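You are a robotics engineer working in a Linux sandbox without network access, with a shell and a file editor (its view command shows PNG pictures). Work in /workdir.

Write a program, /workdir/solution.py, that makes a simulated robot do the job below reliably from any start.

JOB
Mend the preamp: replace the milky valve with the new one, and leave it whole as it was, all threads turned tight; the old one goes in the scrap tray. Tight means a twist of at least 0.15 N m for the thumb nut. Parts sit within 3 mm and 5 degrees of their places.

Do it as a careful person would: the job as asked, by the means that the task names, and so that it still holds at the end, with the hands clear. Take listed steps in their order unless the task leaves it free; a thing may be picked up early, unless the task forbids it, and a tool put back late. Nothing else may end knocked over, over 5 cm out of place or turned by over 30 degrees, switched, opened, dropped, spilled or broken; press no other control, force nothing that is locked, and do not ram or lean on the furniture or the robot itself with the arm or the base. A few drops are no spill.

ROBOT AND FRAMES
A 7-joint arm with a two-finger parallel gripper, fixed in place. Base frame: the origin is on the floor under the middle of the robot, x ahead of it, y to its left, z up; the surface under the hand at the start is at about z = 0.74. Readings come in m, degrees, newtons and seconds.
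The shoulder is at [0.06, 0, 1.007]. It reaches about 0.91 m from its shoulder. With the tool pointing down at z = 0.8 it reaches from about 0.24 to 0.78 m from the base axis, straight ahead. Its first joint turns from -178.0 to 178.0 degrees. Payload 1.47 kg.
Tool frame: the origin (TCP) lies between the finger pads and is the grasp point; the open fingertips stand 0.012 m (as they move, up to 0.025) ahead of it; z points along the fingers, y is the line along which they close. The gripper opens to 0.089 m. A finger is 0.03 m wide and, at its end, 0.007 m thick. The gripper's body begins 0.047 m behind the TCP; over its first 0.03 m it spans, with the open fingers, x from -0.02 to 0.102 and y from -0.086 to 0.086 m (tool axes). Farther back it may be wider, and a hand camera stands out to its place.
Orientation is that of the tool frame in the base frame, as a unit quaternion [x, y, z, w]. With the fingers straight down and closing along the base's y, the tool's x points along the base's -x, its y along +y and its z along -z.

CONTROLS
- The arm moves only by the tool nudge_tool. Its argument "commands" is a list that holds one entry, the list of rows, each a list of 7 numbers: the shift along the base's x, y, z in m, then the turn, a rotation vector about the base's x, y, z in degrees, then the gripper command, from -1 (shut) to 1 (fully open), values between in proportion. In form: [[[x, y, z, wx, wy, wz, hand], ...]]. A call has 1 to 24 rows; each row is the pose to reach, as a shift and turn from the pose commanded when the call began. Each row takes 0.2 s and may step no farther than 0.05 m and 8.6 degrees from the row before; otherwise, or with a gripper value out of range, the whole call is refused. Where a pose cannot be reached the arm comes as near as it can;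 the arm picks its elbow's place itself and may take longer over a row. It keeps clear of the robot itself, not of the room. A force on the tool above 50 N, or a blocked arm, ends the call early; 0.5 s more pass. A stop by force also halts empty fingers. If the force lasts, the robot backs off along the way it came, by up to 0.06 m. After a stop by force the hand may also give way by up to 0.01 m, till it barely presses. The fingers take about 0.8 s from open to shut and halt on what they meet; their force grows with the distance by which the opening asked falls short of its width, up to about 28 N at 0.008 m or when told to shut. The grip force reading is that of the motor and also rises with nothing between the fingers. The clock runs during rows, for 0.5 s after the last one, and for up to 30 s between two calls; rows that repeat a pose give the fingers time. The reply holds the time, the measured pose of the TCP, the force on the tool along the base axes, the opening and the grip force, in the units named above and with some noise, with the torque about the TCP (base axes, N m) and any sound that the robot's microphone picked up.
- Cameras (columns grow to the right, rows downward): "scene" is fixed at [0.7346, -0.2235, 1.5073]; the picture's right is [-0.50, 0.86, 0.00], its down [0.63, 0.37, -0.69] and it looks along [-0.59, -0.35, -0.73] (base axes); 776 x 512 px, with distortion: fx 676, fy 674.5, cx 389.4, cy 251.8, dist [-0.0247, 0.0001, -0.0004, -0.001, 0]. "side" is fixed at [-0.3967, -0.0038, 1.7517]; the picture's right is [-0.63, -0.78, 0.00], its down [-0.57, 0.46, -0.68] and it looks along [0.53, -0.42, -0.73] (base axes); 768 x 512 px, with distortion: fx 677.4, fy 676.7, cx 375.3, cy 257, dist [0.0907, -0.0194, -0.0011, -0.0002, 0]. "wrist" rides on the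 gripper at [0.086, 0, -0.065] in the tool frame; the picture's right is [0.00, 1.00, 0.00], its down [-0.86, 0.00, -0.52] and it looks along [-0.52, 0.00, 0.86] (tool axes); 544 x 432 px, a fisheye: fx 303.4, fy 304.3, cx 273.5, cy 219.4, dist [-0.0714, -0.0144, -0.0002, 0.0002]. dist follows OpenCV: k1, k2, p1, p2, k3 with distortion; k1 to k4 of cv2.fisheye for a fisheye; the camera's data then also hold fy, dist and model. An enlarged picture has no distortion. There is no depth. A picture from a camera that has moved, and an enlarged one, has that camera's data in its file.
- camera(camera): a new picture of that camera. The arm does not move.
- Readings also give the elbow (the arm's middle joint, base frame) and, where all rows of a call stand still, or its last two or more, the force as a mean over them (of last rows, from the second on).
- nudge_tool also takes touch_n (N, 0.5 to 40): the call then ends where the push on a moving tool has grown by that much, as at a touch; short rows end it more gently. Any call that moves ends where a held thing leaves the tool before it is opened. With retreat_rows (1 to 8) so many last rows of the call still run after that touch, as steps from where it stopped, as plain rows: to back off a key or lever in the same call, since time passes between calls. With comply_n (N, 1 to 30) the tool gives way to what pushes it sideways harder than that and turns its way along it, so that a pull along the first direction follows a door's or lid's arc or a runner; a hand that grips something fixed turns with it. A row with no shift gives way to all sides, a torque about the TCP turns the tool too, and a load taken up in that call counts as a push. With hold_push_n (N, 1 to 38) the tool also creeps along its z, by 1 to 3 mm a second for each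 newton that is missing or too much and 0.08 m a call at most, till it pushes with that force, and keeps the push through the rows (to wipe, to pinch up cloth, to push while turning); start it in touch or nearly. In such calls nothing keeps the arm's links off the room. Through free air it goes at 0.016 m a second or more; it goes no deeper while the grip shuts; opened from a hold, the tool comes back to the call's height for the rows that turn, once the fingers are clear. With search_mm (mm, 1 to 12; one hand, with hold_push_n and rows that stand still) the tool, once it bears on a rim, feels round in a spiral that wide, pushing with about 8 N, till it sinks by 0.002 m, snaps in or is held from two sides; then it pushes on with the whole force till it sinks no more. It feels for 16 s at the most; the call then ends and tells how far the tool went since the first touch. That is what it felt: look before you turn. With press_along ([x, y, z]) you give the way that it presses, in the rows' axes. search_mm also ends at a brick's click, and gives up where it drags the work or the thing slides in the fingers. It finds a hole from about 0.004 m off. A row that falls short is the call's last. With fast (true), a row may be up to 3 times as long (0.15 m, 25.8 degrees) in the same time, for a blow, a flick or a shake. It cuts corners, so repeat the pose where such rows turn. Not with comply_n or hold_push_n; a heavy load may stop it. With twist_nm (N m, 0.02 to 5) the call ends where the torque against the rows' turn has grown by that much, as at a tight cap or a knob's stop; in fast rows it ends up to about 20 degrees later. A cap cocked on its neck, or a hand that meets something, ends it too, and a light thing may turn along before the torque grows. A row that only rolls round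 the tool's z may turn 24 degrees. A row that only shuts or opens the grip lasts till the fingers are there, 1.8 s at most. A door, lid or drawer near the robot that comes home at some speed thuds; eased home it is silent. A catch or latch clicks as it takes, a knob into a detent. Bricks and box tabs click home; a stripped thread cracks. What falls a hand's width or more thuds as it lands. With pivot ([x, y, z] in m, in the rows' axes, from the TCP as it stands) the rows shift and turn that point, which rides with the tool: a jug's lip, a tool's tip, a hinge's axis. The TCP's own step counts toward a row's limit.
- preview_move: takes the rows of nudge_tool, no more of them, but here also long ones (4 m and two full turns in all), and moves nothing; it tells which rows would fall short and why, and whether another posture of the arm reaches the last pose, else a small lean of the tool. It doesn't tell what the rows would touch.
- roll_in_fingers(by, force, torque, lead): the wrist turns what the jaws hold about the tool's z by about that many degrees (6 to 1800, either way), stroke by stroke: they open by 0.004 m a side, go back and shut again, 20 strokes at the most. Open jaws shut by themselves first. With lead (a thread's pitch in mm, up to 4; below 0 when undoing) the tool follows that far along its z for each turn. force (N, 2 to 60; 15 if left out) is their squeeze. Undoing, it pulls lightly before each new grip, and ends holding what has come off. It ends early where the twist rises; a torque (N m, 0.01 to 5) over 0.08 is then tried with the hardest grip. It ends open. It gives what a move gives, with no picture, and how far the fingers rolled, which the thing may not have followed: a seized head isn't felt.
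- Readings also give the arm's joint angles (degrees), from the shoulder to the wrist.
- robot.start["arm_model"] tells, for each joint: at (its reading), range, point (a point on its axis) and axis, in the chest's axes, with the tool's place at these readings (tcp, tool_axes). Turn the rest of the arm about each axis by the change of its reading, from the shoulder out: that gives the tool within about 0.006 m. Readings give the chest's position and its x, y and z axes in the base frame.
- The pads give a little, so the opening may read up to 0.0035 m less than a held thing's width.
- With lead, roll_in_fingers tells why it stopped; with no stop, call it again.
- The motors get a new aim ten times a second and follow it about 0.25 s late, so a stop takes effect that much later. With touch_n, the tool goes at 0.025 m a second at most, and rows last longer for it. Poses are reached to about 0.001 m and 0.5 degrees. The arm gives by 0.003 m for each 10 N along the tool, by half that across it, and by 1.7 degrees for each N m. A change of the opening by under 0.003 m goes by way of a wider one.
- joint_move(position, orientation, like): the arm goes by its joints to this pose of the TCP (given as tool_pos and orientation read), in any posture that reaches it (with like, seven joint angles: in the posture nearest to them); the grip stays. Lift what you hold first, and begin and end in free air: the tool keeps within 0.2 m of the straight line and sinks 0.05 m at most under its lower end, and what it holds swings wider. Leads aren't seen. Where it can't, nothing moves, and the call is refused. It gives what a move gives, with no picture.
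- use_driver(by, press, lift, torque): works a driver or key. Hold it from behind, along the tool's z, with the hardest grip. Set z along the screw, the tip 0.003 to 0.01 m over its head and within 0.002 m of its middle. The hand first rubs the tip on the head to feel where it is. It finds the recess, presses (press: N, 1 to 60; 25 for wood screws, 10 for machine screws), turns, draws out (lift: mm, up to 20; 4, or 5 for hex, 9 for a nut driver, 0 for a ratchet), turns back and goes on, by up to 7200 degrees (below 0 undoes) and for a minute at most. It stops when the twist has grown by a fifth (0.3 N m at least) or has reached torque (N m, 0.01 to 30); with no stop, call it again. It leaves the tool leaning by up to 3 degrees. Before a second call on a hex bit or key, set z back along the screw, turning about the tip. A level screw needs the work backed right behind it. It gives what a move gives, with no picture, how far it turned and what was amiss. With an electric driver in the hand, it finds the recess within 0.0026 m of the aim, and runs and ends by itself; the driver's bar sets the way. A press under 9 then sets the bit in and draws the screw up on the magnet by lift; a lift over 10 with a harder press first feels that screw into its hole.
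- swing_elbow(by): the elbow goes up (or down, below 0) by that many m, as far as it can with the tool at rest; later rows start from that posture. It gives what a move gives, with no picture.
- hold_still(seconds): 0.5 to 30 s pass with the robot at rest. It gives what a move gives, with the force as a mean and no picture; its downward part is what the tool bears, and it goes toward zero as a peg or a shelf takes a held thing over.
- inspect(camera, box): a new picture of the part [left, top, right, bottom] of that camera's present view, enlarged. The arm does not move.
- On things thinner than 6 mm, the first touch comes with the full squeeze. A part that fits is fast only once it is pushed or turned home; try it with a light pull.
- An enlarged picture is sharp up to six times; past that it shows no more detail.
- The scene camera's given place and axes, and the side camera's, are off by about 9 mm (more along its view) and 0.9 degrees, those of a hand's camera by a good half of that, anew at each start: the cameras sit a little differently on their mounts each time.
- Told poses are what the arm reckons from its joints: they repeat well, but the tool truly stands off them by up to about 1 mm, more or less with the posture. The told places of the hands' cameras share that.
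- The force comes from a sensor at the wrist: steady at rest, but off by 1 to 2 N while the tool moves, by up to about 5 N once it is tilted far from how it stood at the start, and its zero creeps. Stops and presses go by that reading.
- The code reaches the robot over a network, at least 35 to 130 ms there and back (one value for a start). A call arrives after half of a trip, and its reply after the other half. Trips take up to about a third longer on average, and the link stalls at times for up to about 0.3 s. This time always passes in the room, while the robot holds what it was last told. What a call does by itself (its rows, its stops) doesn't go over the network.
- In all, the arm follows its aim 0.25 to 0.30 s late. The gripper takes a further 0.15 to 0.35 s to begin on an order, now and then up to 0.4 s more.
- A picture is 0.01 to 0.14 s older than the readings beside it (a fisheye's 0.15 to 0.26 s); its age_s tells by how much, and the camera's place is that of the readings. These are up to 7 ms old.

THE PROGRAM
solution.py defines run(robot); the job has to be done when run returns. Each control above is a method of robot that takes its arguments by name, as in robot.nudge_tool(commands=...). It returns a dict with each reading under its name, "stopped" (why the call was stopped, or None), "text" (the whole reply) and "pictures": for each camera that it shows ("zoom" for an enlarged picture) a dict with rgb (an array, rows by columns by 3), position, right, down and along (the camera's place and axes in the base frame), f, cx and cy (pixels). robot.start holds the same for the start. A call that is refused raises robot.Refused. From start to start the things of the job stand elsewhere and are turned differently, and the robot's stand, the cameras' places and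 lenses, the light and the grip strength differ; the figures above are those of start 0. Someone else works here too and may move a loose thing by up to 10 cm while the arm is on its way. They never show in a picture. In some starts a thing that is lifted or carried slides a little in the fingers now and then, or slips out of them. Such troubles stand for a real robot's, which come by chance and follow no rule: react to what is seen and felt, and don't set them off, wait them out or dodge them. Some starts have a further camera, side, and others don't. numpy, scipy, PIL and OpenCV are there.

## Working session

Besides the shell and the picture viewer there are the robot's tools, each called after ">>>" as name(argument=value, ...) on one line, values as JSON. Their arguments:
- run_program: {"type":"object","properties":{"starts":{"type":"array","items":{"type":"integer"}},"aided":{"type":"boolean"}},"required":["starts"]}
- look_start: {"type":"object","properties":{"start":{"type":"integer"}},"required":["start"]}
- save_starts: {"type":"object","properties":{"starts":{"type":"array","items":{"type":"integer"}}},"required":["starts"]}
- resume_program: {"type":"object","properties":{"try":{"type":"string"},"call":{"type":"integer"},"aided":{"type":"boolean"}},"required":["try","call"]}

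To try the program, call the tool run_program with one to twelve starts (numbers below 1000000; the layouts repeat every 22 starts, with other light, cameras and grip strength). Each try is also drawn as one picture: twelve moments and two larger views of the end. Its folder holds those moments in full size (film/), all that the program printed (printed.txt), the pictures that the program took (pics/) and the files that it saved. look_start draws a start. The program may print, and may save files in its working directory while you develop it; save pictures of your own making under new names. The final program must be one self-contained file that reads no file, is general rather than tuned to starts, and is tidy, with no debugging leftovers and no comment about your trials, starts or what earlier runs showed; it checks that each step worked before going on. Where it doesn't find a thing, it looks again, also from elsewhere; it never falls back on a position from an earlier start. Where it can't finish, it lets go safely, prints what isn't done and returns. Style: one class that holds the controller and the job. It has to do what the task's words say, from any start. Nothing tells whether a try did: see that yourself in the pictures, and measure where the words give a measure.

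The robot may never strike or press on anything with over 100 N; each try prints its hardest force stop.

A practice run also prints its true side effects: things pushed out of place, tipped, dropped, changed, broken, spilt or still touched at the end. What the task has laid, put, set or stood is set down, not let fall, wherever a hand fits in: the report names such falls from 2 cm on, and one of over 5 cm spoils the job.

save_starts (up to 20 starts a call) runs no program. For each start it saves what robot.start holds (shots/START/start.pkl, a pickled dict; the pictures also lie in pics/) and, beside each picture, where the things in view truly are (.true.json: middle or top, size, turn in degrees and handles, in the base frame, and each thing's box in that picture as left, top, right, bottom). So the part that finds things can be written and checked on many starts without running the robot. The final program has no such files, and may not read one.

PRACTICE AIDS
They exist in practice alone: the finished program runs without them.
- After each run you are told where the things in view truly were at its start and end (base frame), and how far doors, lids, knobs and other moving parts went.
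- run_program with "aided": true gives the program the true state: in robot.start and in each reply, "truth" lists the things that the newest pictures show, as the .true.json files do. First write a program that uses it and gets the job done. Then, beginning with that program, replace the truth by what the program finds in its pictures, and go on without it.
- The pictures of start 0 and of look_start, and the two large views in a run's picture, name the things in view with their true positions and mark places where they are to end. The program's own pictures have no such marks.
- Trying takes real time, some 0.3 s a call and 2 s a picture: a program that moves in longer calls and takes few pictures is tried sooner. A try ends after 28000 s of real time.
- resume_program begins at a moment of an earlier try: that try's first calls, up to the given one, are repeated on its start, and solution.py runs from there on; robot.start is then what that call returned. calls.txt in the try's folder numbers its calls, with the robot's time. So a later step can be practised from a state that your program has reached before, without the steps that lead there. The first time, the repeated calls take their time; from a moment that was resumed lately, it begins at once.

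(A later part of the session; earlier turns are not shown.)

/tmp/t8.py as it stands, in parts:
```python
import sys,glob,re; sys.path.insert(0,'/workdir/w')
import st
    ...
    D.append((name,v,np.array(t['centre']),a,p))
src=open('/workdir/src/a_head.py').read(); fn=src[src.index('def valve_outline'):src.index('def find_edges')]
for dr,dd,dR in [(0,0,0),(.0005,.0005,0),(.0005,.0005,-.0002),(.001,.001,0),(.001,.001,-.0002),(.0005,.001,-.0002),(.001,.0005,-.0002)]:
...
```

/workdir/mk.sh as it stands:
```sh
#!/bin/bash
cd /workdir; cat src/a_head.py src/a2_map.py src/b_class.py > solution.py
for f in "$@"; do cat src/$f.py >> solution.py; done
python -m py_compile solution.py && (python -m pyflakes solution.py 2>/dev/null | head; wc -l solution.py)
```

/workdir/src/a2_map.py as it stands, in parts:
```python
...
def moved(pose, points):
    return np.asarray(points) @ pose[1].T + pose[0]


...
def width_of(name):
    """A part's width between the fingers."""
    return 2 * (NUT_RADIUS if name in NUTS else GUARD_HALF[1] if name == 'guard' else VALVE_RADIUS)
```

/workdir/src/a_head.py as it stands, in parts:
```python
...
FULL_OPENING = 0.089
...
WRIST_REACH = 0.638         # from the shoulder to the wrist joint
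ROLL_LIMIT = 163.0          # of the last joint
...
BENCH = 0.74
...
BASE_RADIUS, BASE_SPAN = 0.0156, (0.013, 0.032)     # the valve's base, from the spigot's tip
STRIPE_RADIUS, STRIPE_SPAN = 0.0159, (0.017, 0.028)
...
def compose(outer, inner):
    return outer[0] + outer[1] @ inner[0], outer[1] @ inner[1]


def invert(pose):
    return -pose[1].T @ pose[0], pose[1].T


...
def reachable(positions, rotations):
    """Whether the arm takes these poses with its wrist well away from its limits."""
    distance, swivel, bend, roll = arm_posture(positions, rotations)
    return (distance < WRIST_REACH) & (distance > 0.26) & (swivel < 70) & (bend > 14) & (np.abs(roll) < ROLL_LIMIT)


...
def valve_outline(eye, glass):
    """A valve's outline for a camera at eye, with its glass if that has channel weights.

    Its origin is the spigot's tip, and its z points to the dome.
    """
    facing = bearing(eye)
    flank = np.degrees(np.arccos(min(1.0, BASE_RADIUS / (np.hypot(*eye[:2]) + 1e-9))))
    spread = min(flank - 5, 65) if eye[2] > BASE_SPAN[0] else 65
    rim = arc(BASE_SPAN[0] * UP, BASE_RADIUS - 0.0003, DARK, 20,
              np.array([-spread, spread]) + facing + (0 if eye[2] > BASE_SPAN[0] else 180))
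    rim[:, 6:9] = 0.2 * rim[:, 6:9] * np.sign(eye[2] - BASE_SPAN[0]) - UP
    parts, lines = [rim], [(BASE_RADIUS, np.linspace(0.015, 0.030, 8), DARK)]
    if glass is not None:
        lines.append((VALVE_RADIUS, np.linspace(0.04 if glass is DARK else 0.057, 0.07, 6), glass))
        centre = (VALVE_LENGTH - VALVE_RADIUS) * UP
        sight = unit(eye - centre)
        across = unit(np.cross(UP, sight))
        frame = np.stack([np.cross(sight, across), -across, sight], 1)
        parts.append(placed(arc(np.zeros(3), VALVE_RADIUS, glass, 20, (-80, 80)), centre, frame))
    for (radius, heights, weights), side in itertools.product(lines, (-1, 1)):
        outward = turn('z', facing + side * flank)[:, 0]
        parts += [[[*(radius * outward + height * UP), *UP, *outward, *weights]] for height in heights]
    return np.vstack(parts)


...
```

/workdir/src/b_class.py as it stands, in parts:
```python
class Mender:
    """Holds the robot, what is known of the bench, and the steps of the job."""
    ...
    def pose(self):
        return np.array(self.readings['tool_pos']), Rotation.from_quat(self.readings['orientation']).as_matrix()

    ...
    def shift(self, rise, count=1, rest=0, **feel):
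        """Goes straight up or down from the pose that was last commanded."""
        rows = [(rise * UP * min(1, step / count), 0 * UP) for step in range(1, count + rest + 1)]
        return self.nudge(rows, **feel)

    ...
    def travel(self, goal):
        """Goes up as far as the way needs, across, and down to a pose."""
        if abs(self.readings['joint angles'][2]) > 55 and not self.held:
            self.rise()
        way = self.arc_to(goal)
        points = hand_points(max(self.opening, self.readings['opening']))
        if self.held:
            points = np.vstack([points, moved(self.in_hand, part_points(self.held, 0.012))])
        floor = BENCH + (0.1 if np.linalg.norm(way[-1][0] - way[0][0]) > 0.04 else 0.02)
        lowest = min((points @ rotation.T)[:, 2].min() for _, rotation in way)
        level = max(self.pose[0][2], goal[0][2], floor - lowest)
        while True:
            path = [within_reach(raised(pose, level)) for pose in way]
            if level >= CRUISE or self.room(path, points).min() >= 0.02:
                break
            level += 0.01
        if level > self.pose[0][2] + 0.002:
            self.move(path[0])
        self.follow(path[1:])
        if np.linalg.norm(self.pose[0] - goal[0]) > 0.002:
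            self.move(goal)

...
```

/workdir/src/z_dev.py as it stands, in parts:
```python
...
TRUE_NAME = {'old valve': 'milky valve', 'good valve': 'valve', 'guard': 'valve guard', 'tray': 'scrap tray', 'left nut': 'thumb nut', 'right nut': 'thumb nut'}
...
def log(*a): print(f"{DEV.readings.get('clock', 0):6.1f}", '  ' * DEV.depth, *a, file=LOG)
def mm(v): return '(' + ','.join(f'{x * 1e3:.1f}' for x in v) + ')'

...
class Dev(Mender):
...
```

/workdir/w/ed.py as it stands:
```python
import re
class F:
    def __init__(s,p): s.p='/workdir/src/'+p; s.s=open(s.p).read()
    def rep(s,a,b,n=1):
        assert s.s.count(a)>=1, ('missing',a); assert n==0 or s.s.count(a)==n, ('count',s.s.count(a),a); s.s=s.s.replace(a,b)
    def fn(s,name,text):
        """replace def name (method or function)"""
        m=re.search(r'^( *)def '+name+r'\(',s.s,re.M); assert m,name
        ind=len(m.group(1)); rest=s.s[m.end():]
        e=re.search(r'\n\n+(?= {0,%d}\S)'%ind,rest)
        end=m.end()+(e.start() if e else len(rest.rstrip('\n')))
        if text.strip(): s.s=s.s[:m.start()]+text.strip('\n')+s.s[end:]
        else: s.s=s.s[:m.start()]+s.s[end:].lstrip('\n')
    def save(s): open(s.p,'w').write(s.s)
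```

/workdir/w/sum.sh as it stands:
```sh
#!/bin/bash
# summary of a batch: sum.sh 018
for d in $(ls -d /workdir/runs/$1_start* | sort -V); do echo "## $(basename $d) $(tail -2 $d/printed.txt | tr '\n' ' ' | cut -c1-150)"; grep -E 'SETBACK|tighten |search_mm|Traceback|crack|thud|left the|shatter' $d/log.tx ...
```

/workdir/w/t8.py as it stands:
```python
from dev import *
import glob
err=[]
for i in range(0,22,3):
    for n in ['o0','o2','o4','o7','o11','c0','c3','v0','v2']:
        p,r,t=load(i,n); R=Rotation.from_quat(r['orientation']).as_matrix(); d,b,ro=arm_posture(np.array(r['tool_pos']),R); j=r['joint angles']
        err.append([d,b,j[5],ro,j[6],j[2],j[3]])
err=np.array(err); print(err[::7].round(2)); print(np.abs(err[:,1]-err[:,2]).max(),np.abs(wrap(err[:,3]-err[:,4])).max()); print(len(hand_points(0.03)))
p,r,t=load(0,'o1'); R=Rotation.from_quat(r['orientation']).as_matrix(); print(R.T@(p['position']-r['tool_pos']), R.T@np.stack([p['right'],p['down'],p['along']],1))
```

```bash
cd /workdir && for f in $(grep -l 'slipped' runs/0{1[5-9],2}*/log.txt); do echo "### $f"; grep -B5 -m1 'SETBACK.*slipped' $f | cut -c1-230; grep -A9 -m1 'SETBACK.*slipped' $f | grep chart | cut -c1-150; done
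```

```text
### runs/018_start11/log.txt
 400.1  fit new valve v37 q0.84 moved (-0.2,-0.1,-0.3)
 400.1  located new valve at (301.3,-180.2,783.6) lean 0.0 err (0.4,-0.1,1.6) tilt 0 yaw -1
 401.2  fit new valve v38 q0.85 moved (-0.3,0.2,-0.2)
 401.2  located new valve at (301.4,-180.6,783.4) lean 0.0 err (0.0,0.1,1.4) tilt 0 yaw -1
 408.6  ! 245 {} z 0.986 F [0.5, 0.8, 0.0] heard: thud | stopped in row 20: the held thing left the tool; the commanded pose is now the measured one
 413.4  SETBACK RuntimeError('the new valve slipped out of the fingers') ['fit_new_valve', 'insert_new_valve', 'travel', 'follow', 'nudge', 'nudge'] call 245 view 38
 446.5  chart tray at (-176.0,-64.0,754.0) lean 0.0
 446.5  chart left nut at (-40.0,-160.0,748.0) lean 0.0 err (-0.8,-0.2,-0.0) tilt 0 yaw -58
 446.5  chart right nut at (40.0,-160.0,748.0) lean 0.0 err (-1.4,0.2,-0.0) tilt 0 yaw -31
 446.5  chart guard at (-36.0,-252.0,764.5) lean 0.0 err (2.4,-7.0,0.5) tilt 0 yaw -0
 446.5  chart old valve at (-176.0,-68.0,782.5) lean 0.0 err (-0.5,5.7,-3.5) tilt 0 yaw 90
 446.5  chart new valve at (169.8,107.4,754.5) lean 91.5 err (11.6,12.3,-1.5) tilt 92 yaw -175
### runs/020_start11/log.txt
 126.3  twist -324 z 0.9147 F [-0.4, 0.3, 0.1] push 0.1 M -0.01 j -13.6 141.9
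 131.3  twist 324 z 0.9161 F [-0.4, -2.4, 0.2] push 0.2 M 0.0 j 43.3 -161.9
 135.5  draw_up True 9.6 [-0.82, -0.33, -0.35]
 136.3  place left nut (20.0,-160.0,756.0) h 45 room 48 arm [   0.38    0.75   30.07 -130.14]
 137.8  ! 76 {} z 0.9453 F [-0.1, 0.2, 0.0] heard: thud | stopped in row 9: the held thing left the tool; the commanded pose is now the measured one
 140.9  SETBACK RuntimeError('the left nut slipped out of the fingers') ['take_off_nut', 'park', 'bring_down', 'travel', 'follow', 'nudge', 'nudge'] call 76 view 14
 173.6  chart tray at (-176.0,-64.0,754.0) lean 0.0
 173.6  chart new valve at (236.0,8.0,782.5) lean 0.0 err (4.6,5.9,0.5) tilt 0 yaw 22
 173.6  chart left nut at (16.0,-160.0,748.0) lean 0.0 err (-0.4,1.3,0.0) tilt 0 yaw -44
### runs/020_start17/log.txt
 235.7  twist -325 z 0.9159 F [-0.6, 0.0, 0.2] push 0.2 M -0.01 j -10.3 145.3
 240.6  twist 324 z 0.9166 F [-0.6, -0.4, 0.4] push 0.4 M 0.01 j 42.6 -161.4
 244.8  draw_up True 9.7 [-0.26, -0.37, -0.37]
 245.6  place right nut (0.0,-160.0,756.0) h -0 room 56 arm [   0.43    0.     34.42 -126.35]
 247.2  ! 130 {} z 0.9454 F [-0.4, -0.4, 0.4] heard: thud | stopped in row 8: the held thing left the tool; the commanded pose is now the measured one
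 249.7  SETBACK RuntimeError('the right nut slipped out of the fingers') ['take_off_nut', 'park', 'bring_down', 'travel', 'follow', 'nudge', 'nudge'] call 130 view 16
 281.9  chart tray at (-172.0,36.0,754.0) lean 0.0
 281.9  chart new valve at (164.0,-116.0,782.5) lean 0.0 err (5.8,3.8,0.5) tilt 0 yaw -163
 281.9  chart left nut at (-140.0,-140.0,748.0) lean 0.0 err (0.5,1.0,-0.0) tilt 0 yaw -54
 281.9  chart right nut at (28.0,-100.0,748.0) lean 0.0 err (-0.8,0.8,-0.0) tilt 0 yaw -127
### runs/022_start15/log.txt
 528.1  fit guard v59 q1.00 moved (-2.8,-0.5,0.8)
 528.1  located guard at (-139.5,-238.8,765.3) lean 0.0 err (0.6,1.0,1.3) tilt 0 yaw 0
 529.2  fit guard v60 q0.99 moved (-0.8,-0.8,-0.2)
 529.2  located guard at (-138.7,-239.6,765.1) lean 0.0 err (-0.2,0.2,1.1) tilt 0 yaw 0
 535.1  ! 334 {} z 0.968 F [0.0, 0.1, 0.2] stopped in row 5: the held thing left the tool; the commanded pose is now the measured one
 537.6  SETBACK RuntimeError('the guard slipped out of the fingers') ['refit_guard', 'travel', 'move', 'follow', 'nudge', 'nudge'] call 334 view 60
 573.1  chart tray at (-200.0,4.0,754.0) lean 0.0
 573.1  chart left nut at (-40.0,-160.0,748.0) lean 0.0 err (0.5,0.6,0.0) tilt 0 yaw -76
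 573.1  chart right nut at (80.0,-140.0,748.0) lean 0.0 err (0.7,0.7,0.0) tilt 0 yaw -61
 573.1  chart old valve at (-198.5,3.9,754.5) lean 91.5 err (1.2,2.4,-4.5) tilt 92 yaw 19
 573.1  chart guard at (-132.0,-260.0,764.5) lean 0.0 err (3.4,0.5,0.5) tilt 0 yaw 7
### runs/022_start31/log.txt
 264.1  grasp guard h 0 lean 0 room 21 arm [  0.56   0.    62.22 -95.8 ]
 268.2  fit_preamp v18 q0.98 stray 0.3
 279.7  draw_up True 15.6 [-0.81, -0.94, -0.98]
 281.4  place guard (-120.0,-220.0,789.0) h 0 room 47 arm [  0.32   0.05  30.68 -81.78]
 283.2  ! 147 {} z 0.9643 F [0.0, -0.3, 0.1] heard: thud | stopped in row 8: the held thing left the tool; the commanded pose is now the measured one
 286.3  SETBACK RuntimeError('the guard slipped out of the fingers') ['take_off_guard', 'park', 'bring_down', 'travel', 'follow', 'nudge', 'nudge'] call 147 view 18
 321.4  chart tray at (-208.0,60.0,754.0) lean 0.0
 321.4  chart new valve at (156.0,4.0,782.5) lean 0.0 err (2.7,4.9,0.5) tilt 0 yaw -31
 321.4  chart left nut at (-140.0,-120.0,748.0) lean 0.0 err (0.8,-0.2,-0.0) tilt 0 yaw -79
 321.4  chart right nut at (20.0,-160.0,748.0) lean 0.0 err (-0.5,0.3,-0.0) tilt 0 yaw -66
 321.4  chart guard at (-112.0,-212.0,764.5) lean 0.0 err (3.5,4.0,0.5) tilt 0 yaw 5
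### runs/022_start43/log.txt
 373.2  located new valve at (-1.8,-116.8,783.9) lean 0.0 err (-0.0,-0.5,1.9) tilt 0 yaw -4
 379.1  fit held valve v33 q0.97 moved (-1.3,-0.9,1.3)
 379.1  in hand new valve change (1.5,-0.3,-1.3) at (-1.9,-117.1,805.4) lean 1.1 err (-0.2,-0.2,3.4) tilt 0 yaw -4
 379.1  stripe_angle v33 4.5 at (-1.9,-117.1,805.4) lean 1.1 err (-0.2,-0.2,3.4) tilt 0 yaw 0
 380.9  ! 219 {} z 0.9435 F [0.3, 0.3, -0.2] heard: thud | stopped in row 5: the held thing left the tool; the commanded pose is now the measured one
 382.9  SETBACK RuntimeError('the new valve slipped out of the fingers') ['fit_new_valve', 'insert_new_valve', 'travel', 'follow', 'nudge', 'nudge'] call 219 view 33
 420.4  chart tray at (-180.0,-12.0,754.0) lean 0.0
 420.4  chart left nut at (-180.0,-160.0,748.0) lean 0.0 err (0.6,-0.1,0.0) tilt 0 yaw -83
 420.4  chart right nut at (180.0,-100.0,748.0) lean 0.0 err (-0.8,-0.9,0.0) tilt 0 yaw -58
 420.4  chart guard at (280.0,-120.0,764.5) lean 0.0 err (0.3,-0.4,0.5) tilt 0 yaw -5
 420.4  chart old valve at (-182.5,-8.1,754.5) lean 91.5 err (2.7,0.2,-4.5) tilt 92 yaw 15
 420.4  chart new valve at (49.8,272.6,754.5) lean 91.5 err (568.6,-167.6,738.5) tilt 92 yaw -0
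```

```bash
cd /workdir && sed -i 's/^for dr,dd,dR in .*/for dr,dd,dR in [(0,0,0),(0,0,.0002),(0,0,.0003),(0,0,.0004),(0,0,.0006),(-.0005,0,.0003),(.0005,0,.0003)]:/' /tmp/t8.py && time python /tmp/t8.py
```

```text
0 0 0 new valve n50 toward,z,q,lean [0.01 0.31 0.91 0.  ] sd [0.68 0.37 0.05 0.  ] held valve n19 toward,z,q,lean [ 1.23  1.8   0.95 -0.98] sd [1.13 0.71 0.05 0.59]
0 0 0.0002 new valve n50 toward,z,q,lean [-0.09  0.22  0.9   0.  ] sd [0.67 0.35 0.06 0.  ] held valve n19 toward,z,q,lean [ 0.46  0.77  0.95 -0.66] sd [0.95 0.58 0.05 0.54]
0 0 0.0003 new valve n50 toward,z,q,lean [-0.14  0.18  0.89  0.  ] sd [0.67 0.34 0.06 0.  ] held valve n19 toward,z,q,lean [-0.04  0.11  0.95 -0.43] sd [0.89 0.54 0.05 0.51]
0 0 0.0004 new valve n50 toward,z,q,lean [-0.18  0.15  0.87  0.  ] sd [0.67 0.33 0.06 0.  ] held valve n19 toward,z,q,lean [-0.52 -0.5   0.95 -0.21] sd [0.82 0.49 0.05 0.48]
0 0 0.0006 new valve n50 toward,z,q,lean [-0.23  0.11  0.82  0.  ] sd [0.69 0.31 0.06 0.  ] held valve n19 toward,z,q,lean [-1.43 -1.64  0.93  0.26] sd [0.67 0.41 0.05 0.38]
-0.0005 0 0.0003 new valve n50 toward,z,q,lean [-0.33  0.11  0.9   0.  ] sd [0.65 0.35 0.06 0.  ] held valve n19 toward,z,q,lean [-0.12  0.53  0.95 -0.38] sd [0.9  0.55 0.05 0.51]
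0.0005 0 0.0003 new valve n50 toward,z,q,lean [0.04 0.23 0.88 0.  ] sd [0.7  0.33 0.06 0.  ] held valve n19 toward,z,q,lean [ 0.06 -0.24  0.94 -0.49] sd [0.86 0.54 0.05 0.48]
real	0m6.418s
user	0m6.100s
sys	0m0.416s
```

```bash
cd /workdir && cat > /tmp/e.py <<'E'
import sys; sys.path.insert(0,'/workdir/w')
from ed import F
f=F('a_head.py')
f.rep("parts, lines = [rim], [(BASE_RADIUS, np.linspace","parts, lines = [rim], [(STRIPE_RADIUS, np.linspace")
f.rep("    return (distance < WRIST_REACH) & (distance > 0.26) & (swivel < 70) & (bend > 14) & (np.abs(roll) < ROLL_LIMIT)",
"    return (distance < WRIST_REACH) & (distance > 0.125) & (swivel < 70) & (bend > 14) & (np.abs(roll) < ROLL_LIMIT)")
f.save()
E
python /tmp/e.py; sed -i 's/^for dr,dd,dR in .*/for dr,dd,dR in [(0,0,0)]:/' /tmp/t8.py && python /tmp/t8.py; grep -n 'let go' runs/022_start*/log.txt | head -20 | cut -c1-200; grep -B3 -A3 'let go' runs/022_start32/log.txt | cut -c1-200 | sed -n 20,75p
```

```text
0 0 0 new valve n50 toward,z,q,lean [-0.09  0.21  0.9   0.  ] sd [0.68 0.35 0.06 0.  ] held valve n19 toward,z,q,lean [-0.04  0.11  0.95 -0.43] sd [0.89 0.54 0.05 0.51]
runs/022_start14/log.txt:32: 146.9  let go at [ 0.5099 -0.2486  0.7674] F [-0.2, 0.1, 0.3] grip 27.8 0.0248
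runs/022_start14/log.txt:57: 249.1  let go at [ 0.3132 -0.4177  0.7672] F [-0.1, 0.3, 0.3] grip 27.7 0.0237
runs/022_start14/log.txt:67: 277.6  let go at [ 0.3827 -0.292   0.7937] F [0.0, -0.1, -0.7] grip 28.0 0.052
runs/022_start14/log.txt:84: 338.5  let go at [ 0.6269 -0.33    0.7789] F [-0.5, 0.7, 5.6] grip 9.8 0.0283
runs/022_start14/log.txt:112: 394.9  let go at [ 0.4778 -0.4505  0.8551] F [-2.7, 3.5, 1.0] grip 28.1 0.0289
runs/022_start14/log.txt:126: 439.6  let go at [ 0.4969 -0.4328  0.8879] F [-0.8, 0.4, 1.2] grip 27.8 0.052
runs/022_start15/log.txt:32: 144.9  let go at [0.3969 0.1353 0.7671] F [0.0, -0.5, 0.7] grip 28.3 0.0247
runs/022_start15/log.txt:57: 246.8  let go at [0.4168 0.0149 0.7671] F [0.1, 0.0, 0.3] grip 27.8 0.0244
runs/022_start15/log.txt:68: 277.1  let go at [0.3961 0.2951 0.7931] F [0.2, 0.0, -0.1] grip 27.4 0.052
runs/022_start15/log.txt:86: 339.1  let go at [0.5783 0.296  0.779 ] F [-1.3, -0.6, 7.3] grip 7.9 0.0283
runs/022_start15/log.txt:112: 389.6  let go at [0.5554 0.0685 0.8566] F [0.5, 0.4, 0.5] grip 28.1 0.0283
runs/022_start15/log.txt:124: 432.1  let go at [0.5562 0.0696 0.8551] F [0.0, 0.5, -0.8] grip 28.5 0.0283
runs/022_start15/log.txt:138: 469.4  let go at [0.556  0.0696 0.855 ] F [0.1, 1.0, 1.2] grip 28.0 0.0289
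runs/022_start16/log.txt:32: 151.6  let go at [0.4158 0.1946 0.7674] F [0.3, -0.2, -0.5] grip 27.3 0.0248
runs/022_start16/log.txt:57: 259.4  let go at [0.4156 0.0565 0.7668] F [0.3, -0.5, -0.6] grip 27.9 0.0244
runs/022_start16/log.txt:67: 294.6  let go at [0.3368 0.315  0.7934] F [0.2, -0.3, 0.3] grip 27.1 0.052
runs/022_start16/log.txt:84: 354.3  let go at [0.5612 0.3018 0.778 ] F [-0.4, -0.4, 4.2] grip 7.2 0.0283
runs/022_start16/log.txt:115: 420.1  let go at [0.5554 0.0701 0.8558] F [-4.5, -0.1, 0.7] grip 27.5 0.0288
runs/022_start16/log.txt:128: 457.0  let go at [0.5565 0.0947 0.8894] F [-0.9, -1.0, 0.2] grip 27.5 0.052
runs/022_start19/log.txt:32: 148.8  let go at [ 0.5093 -0.1771  0.7679] F [-0.6, -0.1, 0.4] grip 28.1 0.0247
 278.0  let go at [ 0.4671 -0.1096  0.7936] F [0.4, 0.1, -0.4] grip 25.5 0.0519
 282.1  == find_milky_valve call 156
 294.5  fit_preamp v21 q1.00 stray 0.4
 294.5  == scrap_old_valve call 162
--
 327.9  in hand old valve change (1.4,-0.0,-2.3) at (-212.6,55.3,821.0) lean 34.0 err (-1.3,1.4,2.0) tilt 35 yaw -1
 330.6  ! 187 {'touch_n': 3} z 0.8022 F [0.6, -0.1, 0.8] stopped in row 10: the force on the tool changed by as much as was asked; the commanded pose now lies on the row's line, as far along as the to
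 333.2  lower gap -1.2 push 0.8
 337.4  let go at [ 0.7331 -0.1586  0.7777] F [1.1, 0.0, 3.4] grip 6.5 0.0284
 345.8  fit tray v26 q0.92 moved (2.6,-2.0,0.3)
 345.8  located tray at (-212.7,42.3,754.2) lean 0.0 err (0.6,-1.3,0.2) tilt 0 yaw 0
 345.8  fit old valve v27 q0.74 moved (-0.4,-1.1,-0.1)
--
 379.1  ! 221 {'touch_n': 3} z 0.8087 F [0.5, -0.2, -0.2] stopped in row 6: the force on the tool changed by as much as was asked; the commanded pose now lies on the row's line, as far along as the to
 380.9  ! 222 {'touch_n': 3} z 0.8087 F [0.2, 0.1, 0.1] stopped in row 3: the force on the tool changed by as much as was asked; the commanded pose now lies on the row's line, as far along as the tool
 381.9  lower gap 2.5 push 0.1
 381.9  let go at [ 0.2823 -0.3765  0.8087] F [0.2, 0.1, 0.1] grip 25.7 0.0288
 395.4  fit new valve v36 q0.31 moved (1.5,-0.3,0.1)
 395.4  SETBACK RuntimeError('the new valve is not where it was thought to be') ['fit_new_valve', 'fetch_new_valve', 'examine', 'locate', 'locate', 'require'] call 232 view 36
 395.4  == recover call 232
--
 460.0  ! 276 {'touch_n': 3} z 0.768 F [0.3, -0.6, 0.1] stopped in row 8: the force on the tool changed by as much as was asked; the commanded pose now lies on the row's line, as far along as the tool
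 462.2  ! 277 {'touch_n': 3} z 0.7682 F [-0.1, -0.6, 0.8] stopped in row 3: the force on the tool changed by as much as was asked; the commanded pose now lies on the row's line, as far along as the to
 463.3  lower gap 1.3 push 0.8
 463.3  let go at [0.6144 0.0548 0.7682] F [-0.1, -0.6, 0.8] grip 26.2 0.0288
 476.5  fit new valve v52 q0.73 moved (0.3,-0.4,1.4)
 476.5  fit new valve v52 q0.56 moved (-2.6,0.5,0.5)
 476.5  located new valve at (-279.8,-220.0,755.9) lean 91.5 err (0.5,-1.8,0.9) tilt 92 yaw -176
--
 503.5  ! 304 {'touch_n': 3} z 0.8027 F [0.9, 0.2, 0.7] stopped in row 8: the force on the tool changed by as much as was asked; the commanded pose now lies on the row's line, as far along as the tool
 505.7  ! 305 {'touch_n': 3} z 0.8027 F [0.9, 0.1, 0.7] stopped in row 3: the force on the tool changed by as much as was asked; the commanded pose now lies on the row's line, as far along as the tool
 506.8  lower gap 1.1 push 0.7
 506.8  let go at [0.6032 0.1013 0.8027] F [0.9, 0.1, 0.7] grip 25.2 0.0288
 521.9  fit new valve v57 q0.92 moved (1.9,-3.2,1.1)
 521.9  located new valve at (-299.5,-236.2,783.6) lean 0.0 err (1.1,-1.4,1.6) tilt 0 yaw -0
 521.9  stripe v57 None
--
 552.4  ! 338 {'touch_n': 10} z 0.8677 F [-0.3, 0.1, 0.3] stopped in row 6: the force on the tool changed by as much as was asked; the commanded pose now lies on the row's line, as far along as the to
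 554.1  lower gap 14.3 push 0.3
 554.1  ! 339 {'hold_push_n': 10, 'search_mm': 4} z 0.8552 F [0.2, -1.5, 0.3] the tool went since the first touch: [-0.0018, -0.0001, -0.0118] | heard: snap | stopped in row 2: it sank and bears again
 557.1  let go at [ 0.5465 -0.31    0.8552] F [0.2, -1.5, 0.3] grip 25.4 0.0288
 574.8  stripe_error v65 -0.6825234979598397 at (26.0,0.0,828.5) lean 0.0 err (-0.7,-1.4,0.5) tilt 0 yaw 1
 574.8  == refit_guard call 349
 577.2  fit_preamp v66 q0.70 stray 1.4
--
 597.4  ! 366 {'touch_n': 5} z 0.9004 F [0.6, -0.8, -1.5] stopped in row 4: the force on the tool changed by as much as was asked; the commanded pose now lies on the row's line, as far along as the to
 598.7  ! 367 {'touch_n': 5} z 0.8885 F [0.9, 0.4, 0.1] stopped in row 12: the force on the tool changed by as much as was asked; the commanded pose now lies on the row's line, as far along as the too
 601.7  lower gap 0.4 push 0.1
 601.7  let go at [ 0.5662 -0.2922  0.8885] F [0.9, 0.4, 0.1] grip 25.7 0.0519
 606.2  fit guard v70 q0.97 moved (0.4,-0.2,0.2)
 606.2  == refit_nut left nut call 371
 609.2  fit_preamp v71 q0.91 stray 0.5
```

```bash
cd /workdir && cat > src/y_drop.py <<'E'

# ---- injected drops (development only)
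DROP_P = {'left nut': .5, 'right nut': .5, 'guard': .6, 'old valve': .7, 'new valve': .7}
def _travel(s, goal):
    if not hasattr(s, 'rng'): s.rng = np.random.default_rng(int(abs(s.robot.start['tool_pos'][0] * 1e4 + s.robot.start['pictures']['wrist']['rgb'].sum())) + DROP_SEED); s.tried = set()
    key = s.held, 'new valve' in s.done
    s.drop_in = None
    if s.held and key not in s.tried:
        s.tried.add(key)
        if s.rng.random() < DROP_P[s.held]: s.drop_in = int(s.rng.integers(1, 15))
    try: Mender.travel(s, goal)
    finally:
        if s.drop_in is not None: s.tried.discard(key)
        s.drop_in = None
_nudge = Dev.nudge
def _drop_nudge(s, rows, **k):
    if s.held and getattr(s, 'drop_in', None) is not None:
        if s.drop_in < len(rows):
            n, s.drop_in = s.drop_in, None; name = s.held
            at = moved(invert(s.preamp), compose((s.pose[0] + rows[n][0], s.pose[1]), s.in_hand)[0])
            rows = (rows + 3 * rows[-1:])[:n + 3]; hand = 2 * (width_of(name) + 0.016) / FULL_OPENING - 1
            s.robot.nudge_tool(commands=[[[float(v) for v in (*a, *b, -1 if i < n else hand)] for i, (a, b) in enumerate(rows)]])
            s.robot.hold_still(seconds=2); s.readings = s.robot.camera(camera='scene'); s.dropped = name, at
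            s.shift(0); raise RuntimeError('caught again')
        s.drop_in -= len(rows)
    return _nudge(s, rows, **k)
_chart = Dev.make_chart
def _drop_chart(s, views):
    if getattr(s, 'dropped', None):
        name, at = s.dropped; s.dropped = None
        tn = TRUE_NAME.get(name, name); keep = s.robot.truth; found = {}
        for t in s.all_truth:
            if t['name'] == tn and 'centre' in t: found[tuple(np.round(t['centre'], 2))] = f"{mm(moved(invert(s.preamp), t['centre']))} tilt {t['tilt']}"
        log('DROP', name, 'from', mm(at), '->', *found.values())
    _chart(s, views)
_look = Dev.look
def _drop_look(s, *a, **k):
    v = _look(s, *a, **k); s.truths = (getattr(s, 'truths', []) + [s.robot.truth])[-9:]; s.all_truth = sum(s.truths, []); return v
Dev.travel, Dev.nudge, Dev.make_chart, Dev.look = _travel, _drop_nudge, _drop_chart, _drop_look
DROP_SEED = 0
LIMIT, MOST_SETBACKS = 2000, 10
E
cat > /tmp/e.py <<'E'
import sys; sys.path.insert(0,'/workdir/w')
from ed import F
f=F('b_class.py')
f.rep("floor = BENCH + (0.1 if np.linalg.norm(way[-1][0] - way[0][0]) > 0.04 else 0.02)","floor = BENCH + (0.02 if np.linalg.norm(way[-1][0] - way[0][0]) < 0.04 else 0.035 if self.held else 0.1)")
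f.save()
E
python /tmp/e.py; sed -i "s/grep -E 'SETBACK|tighten /grep -E 'DROP|SETBACK|tighten /" w/sum.sh; ./mk.sh z_dev y_drop; df -h /workdir | tail -1; du -sh runs
```

```text
1737 solution.py
/dev/vda        252G  6.8G   75G   9% /
4.9G	runs
```

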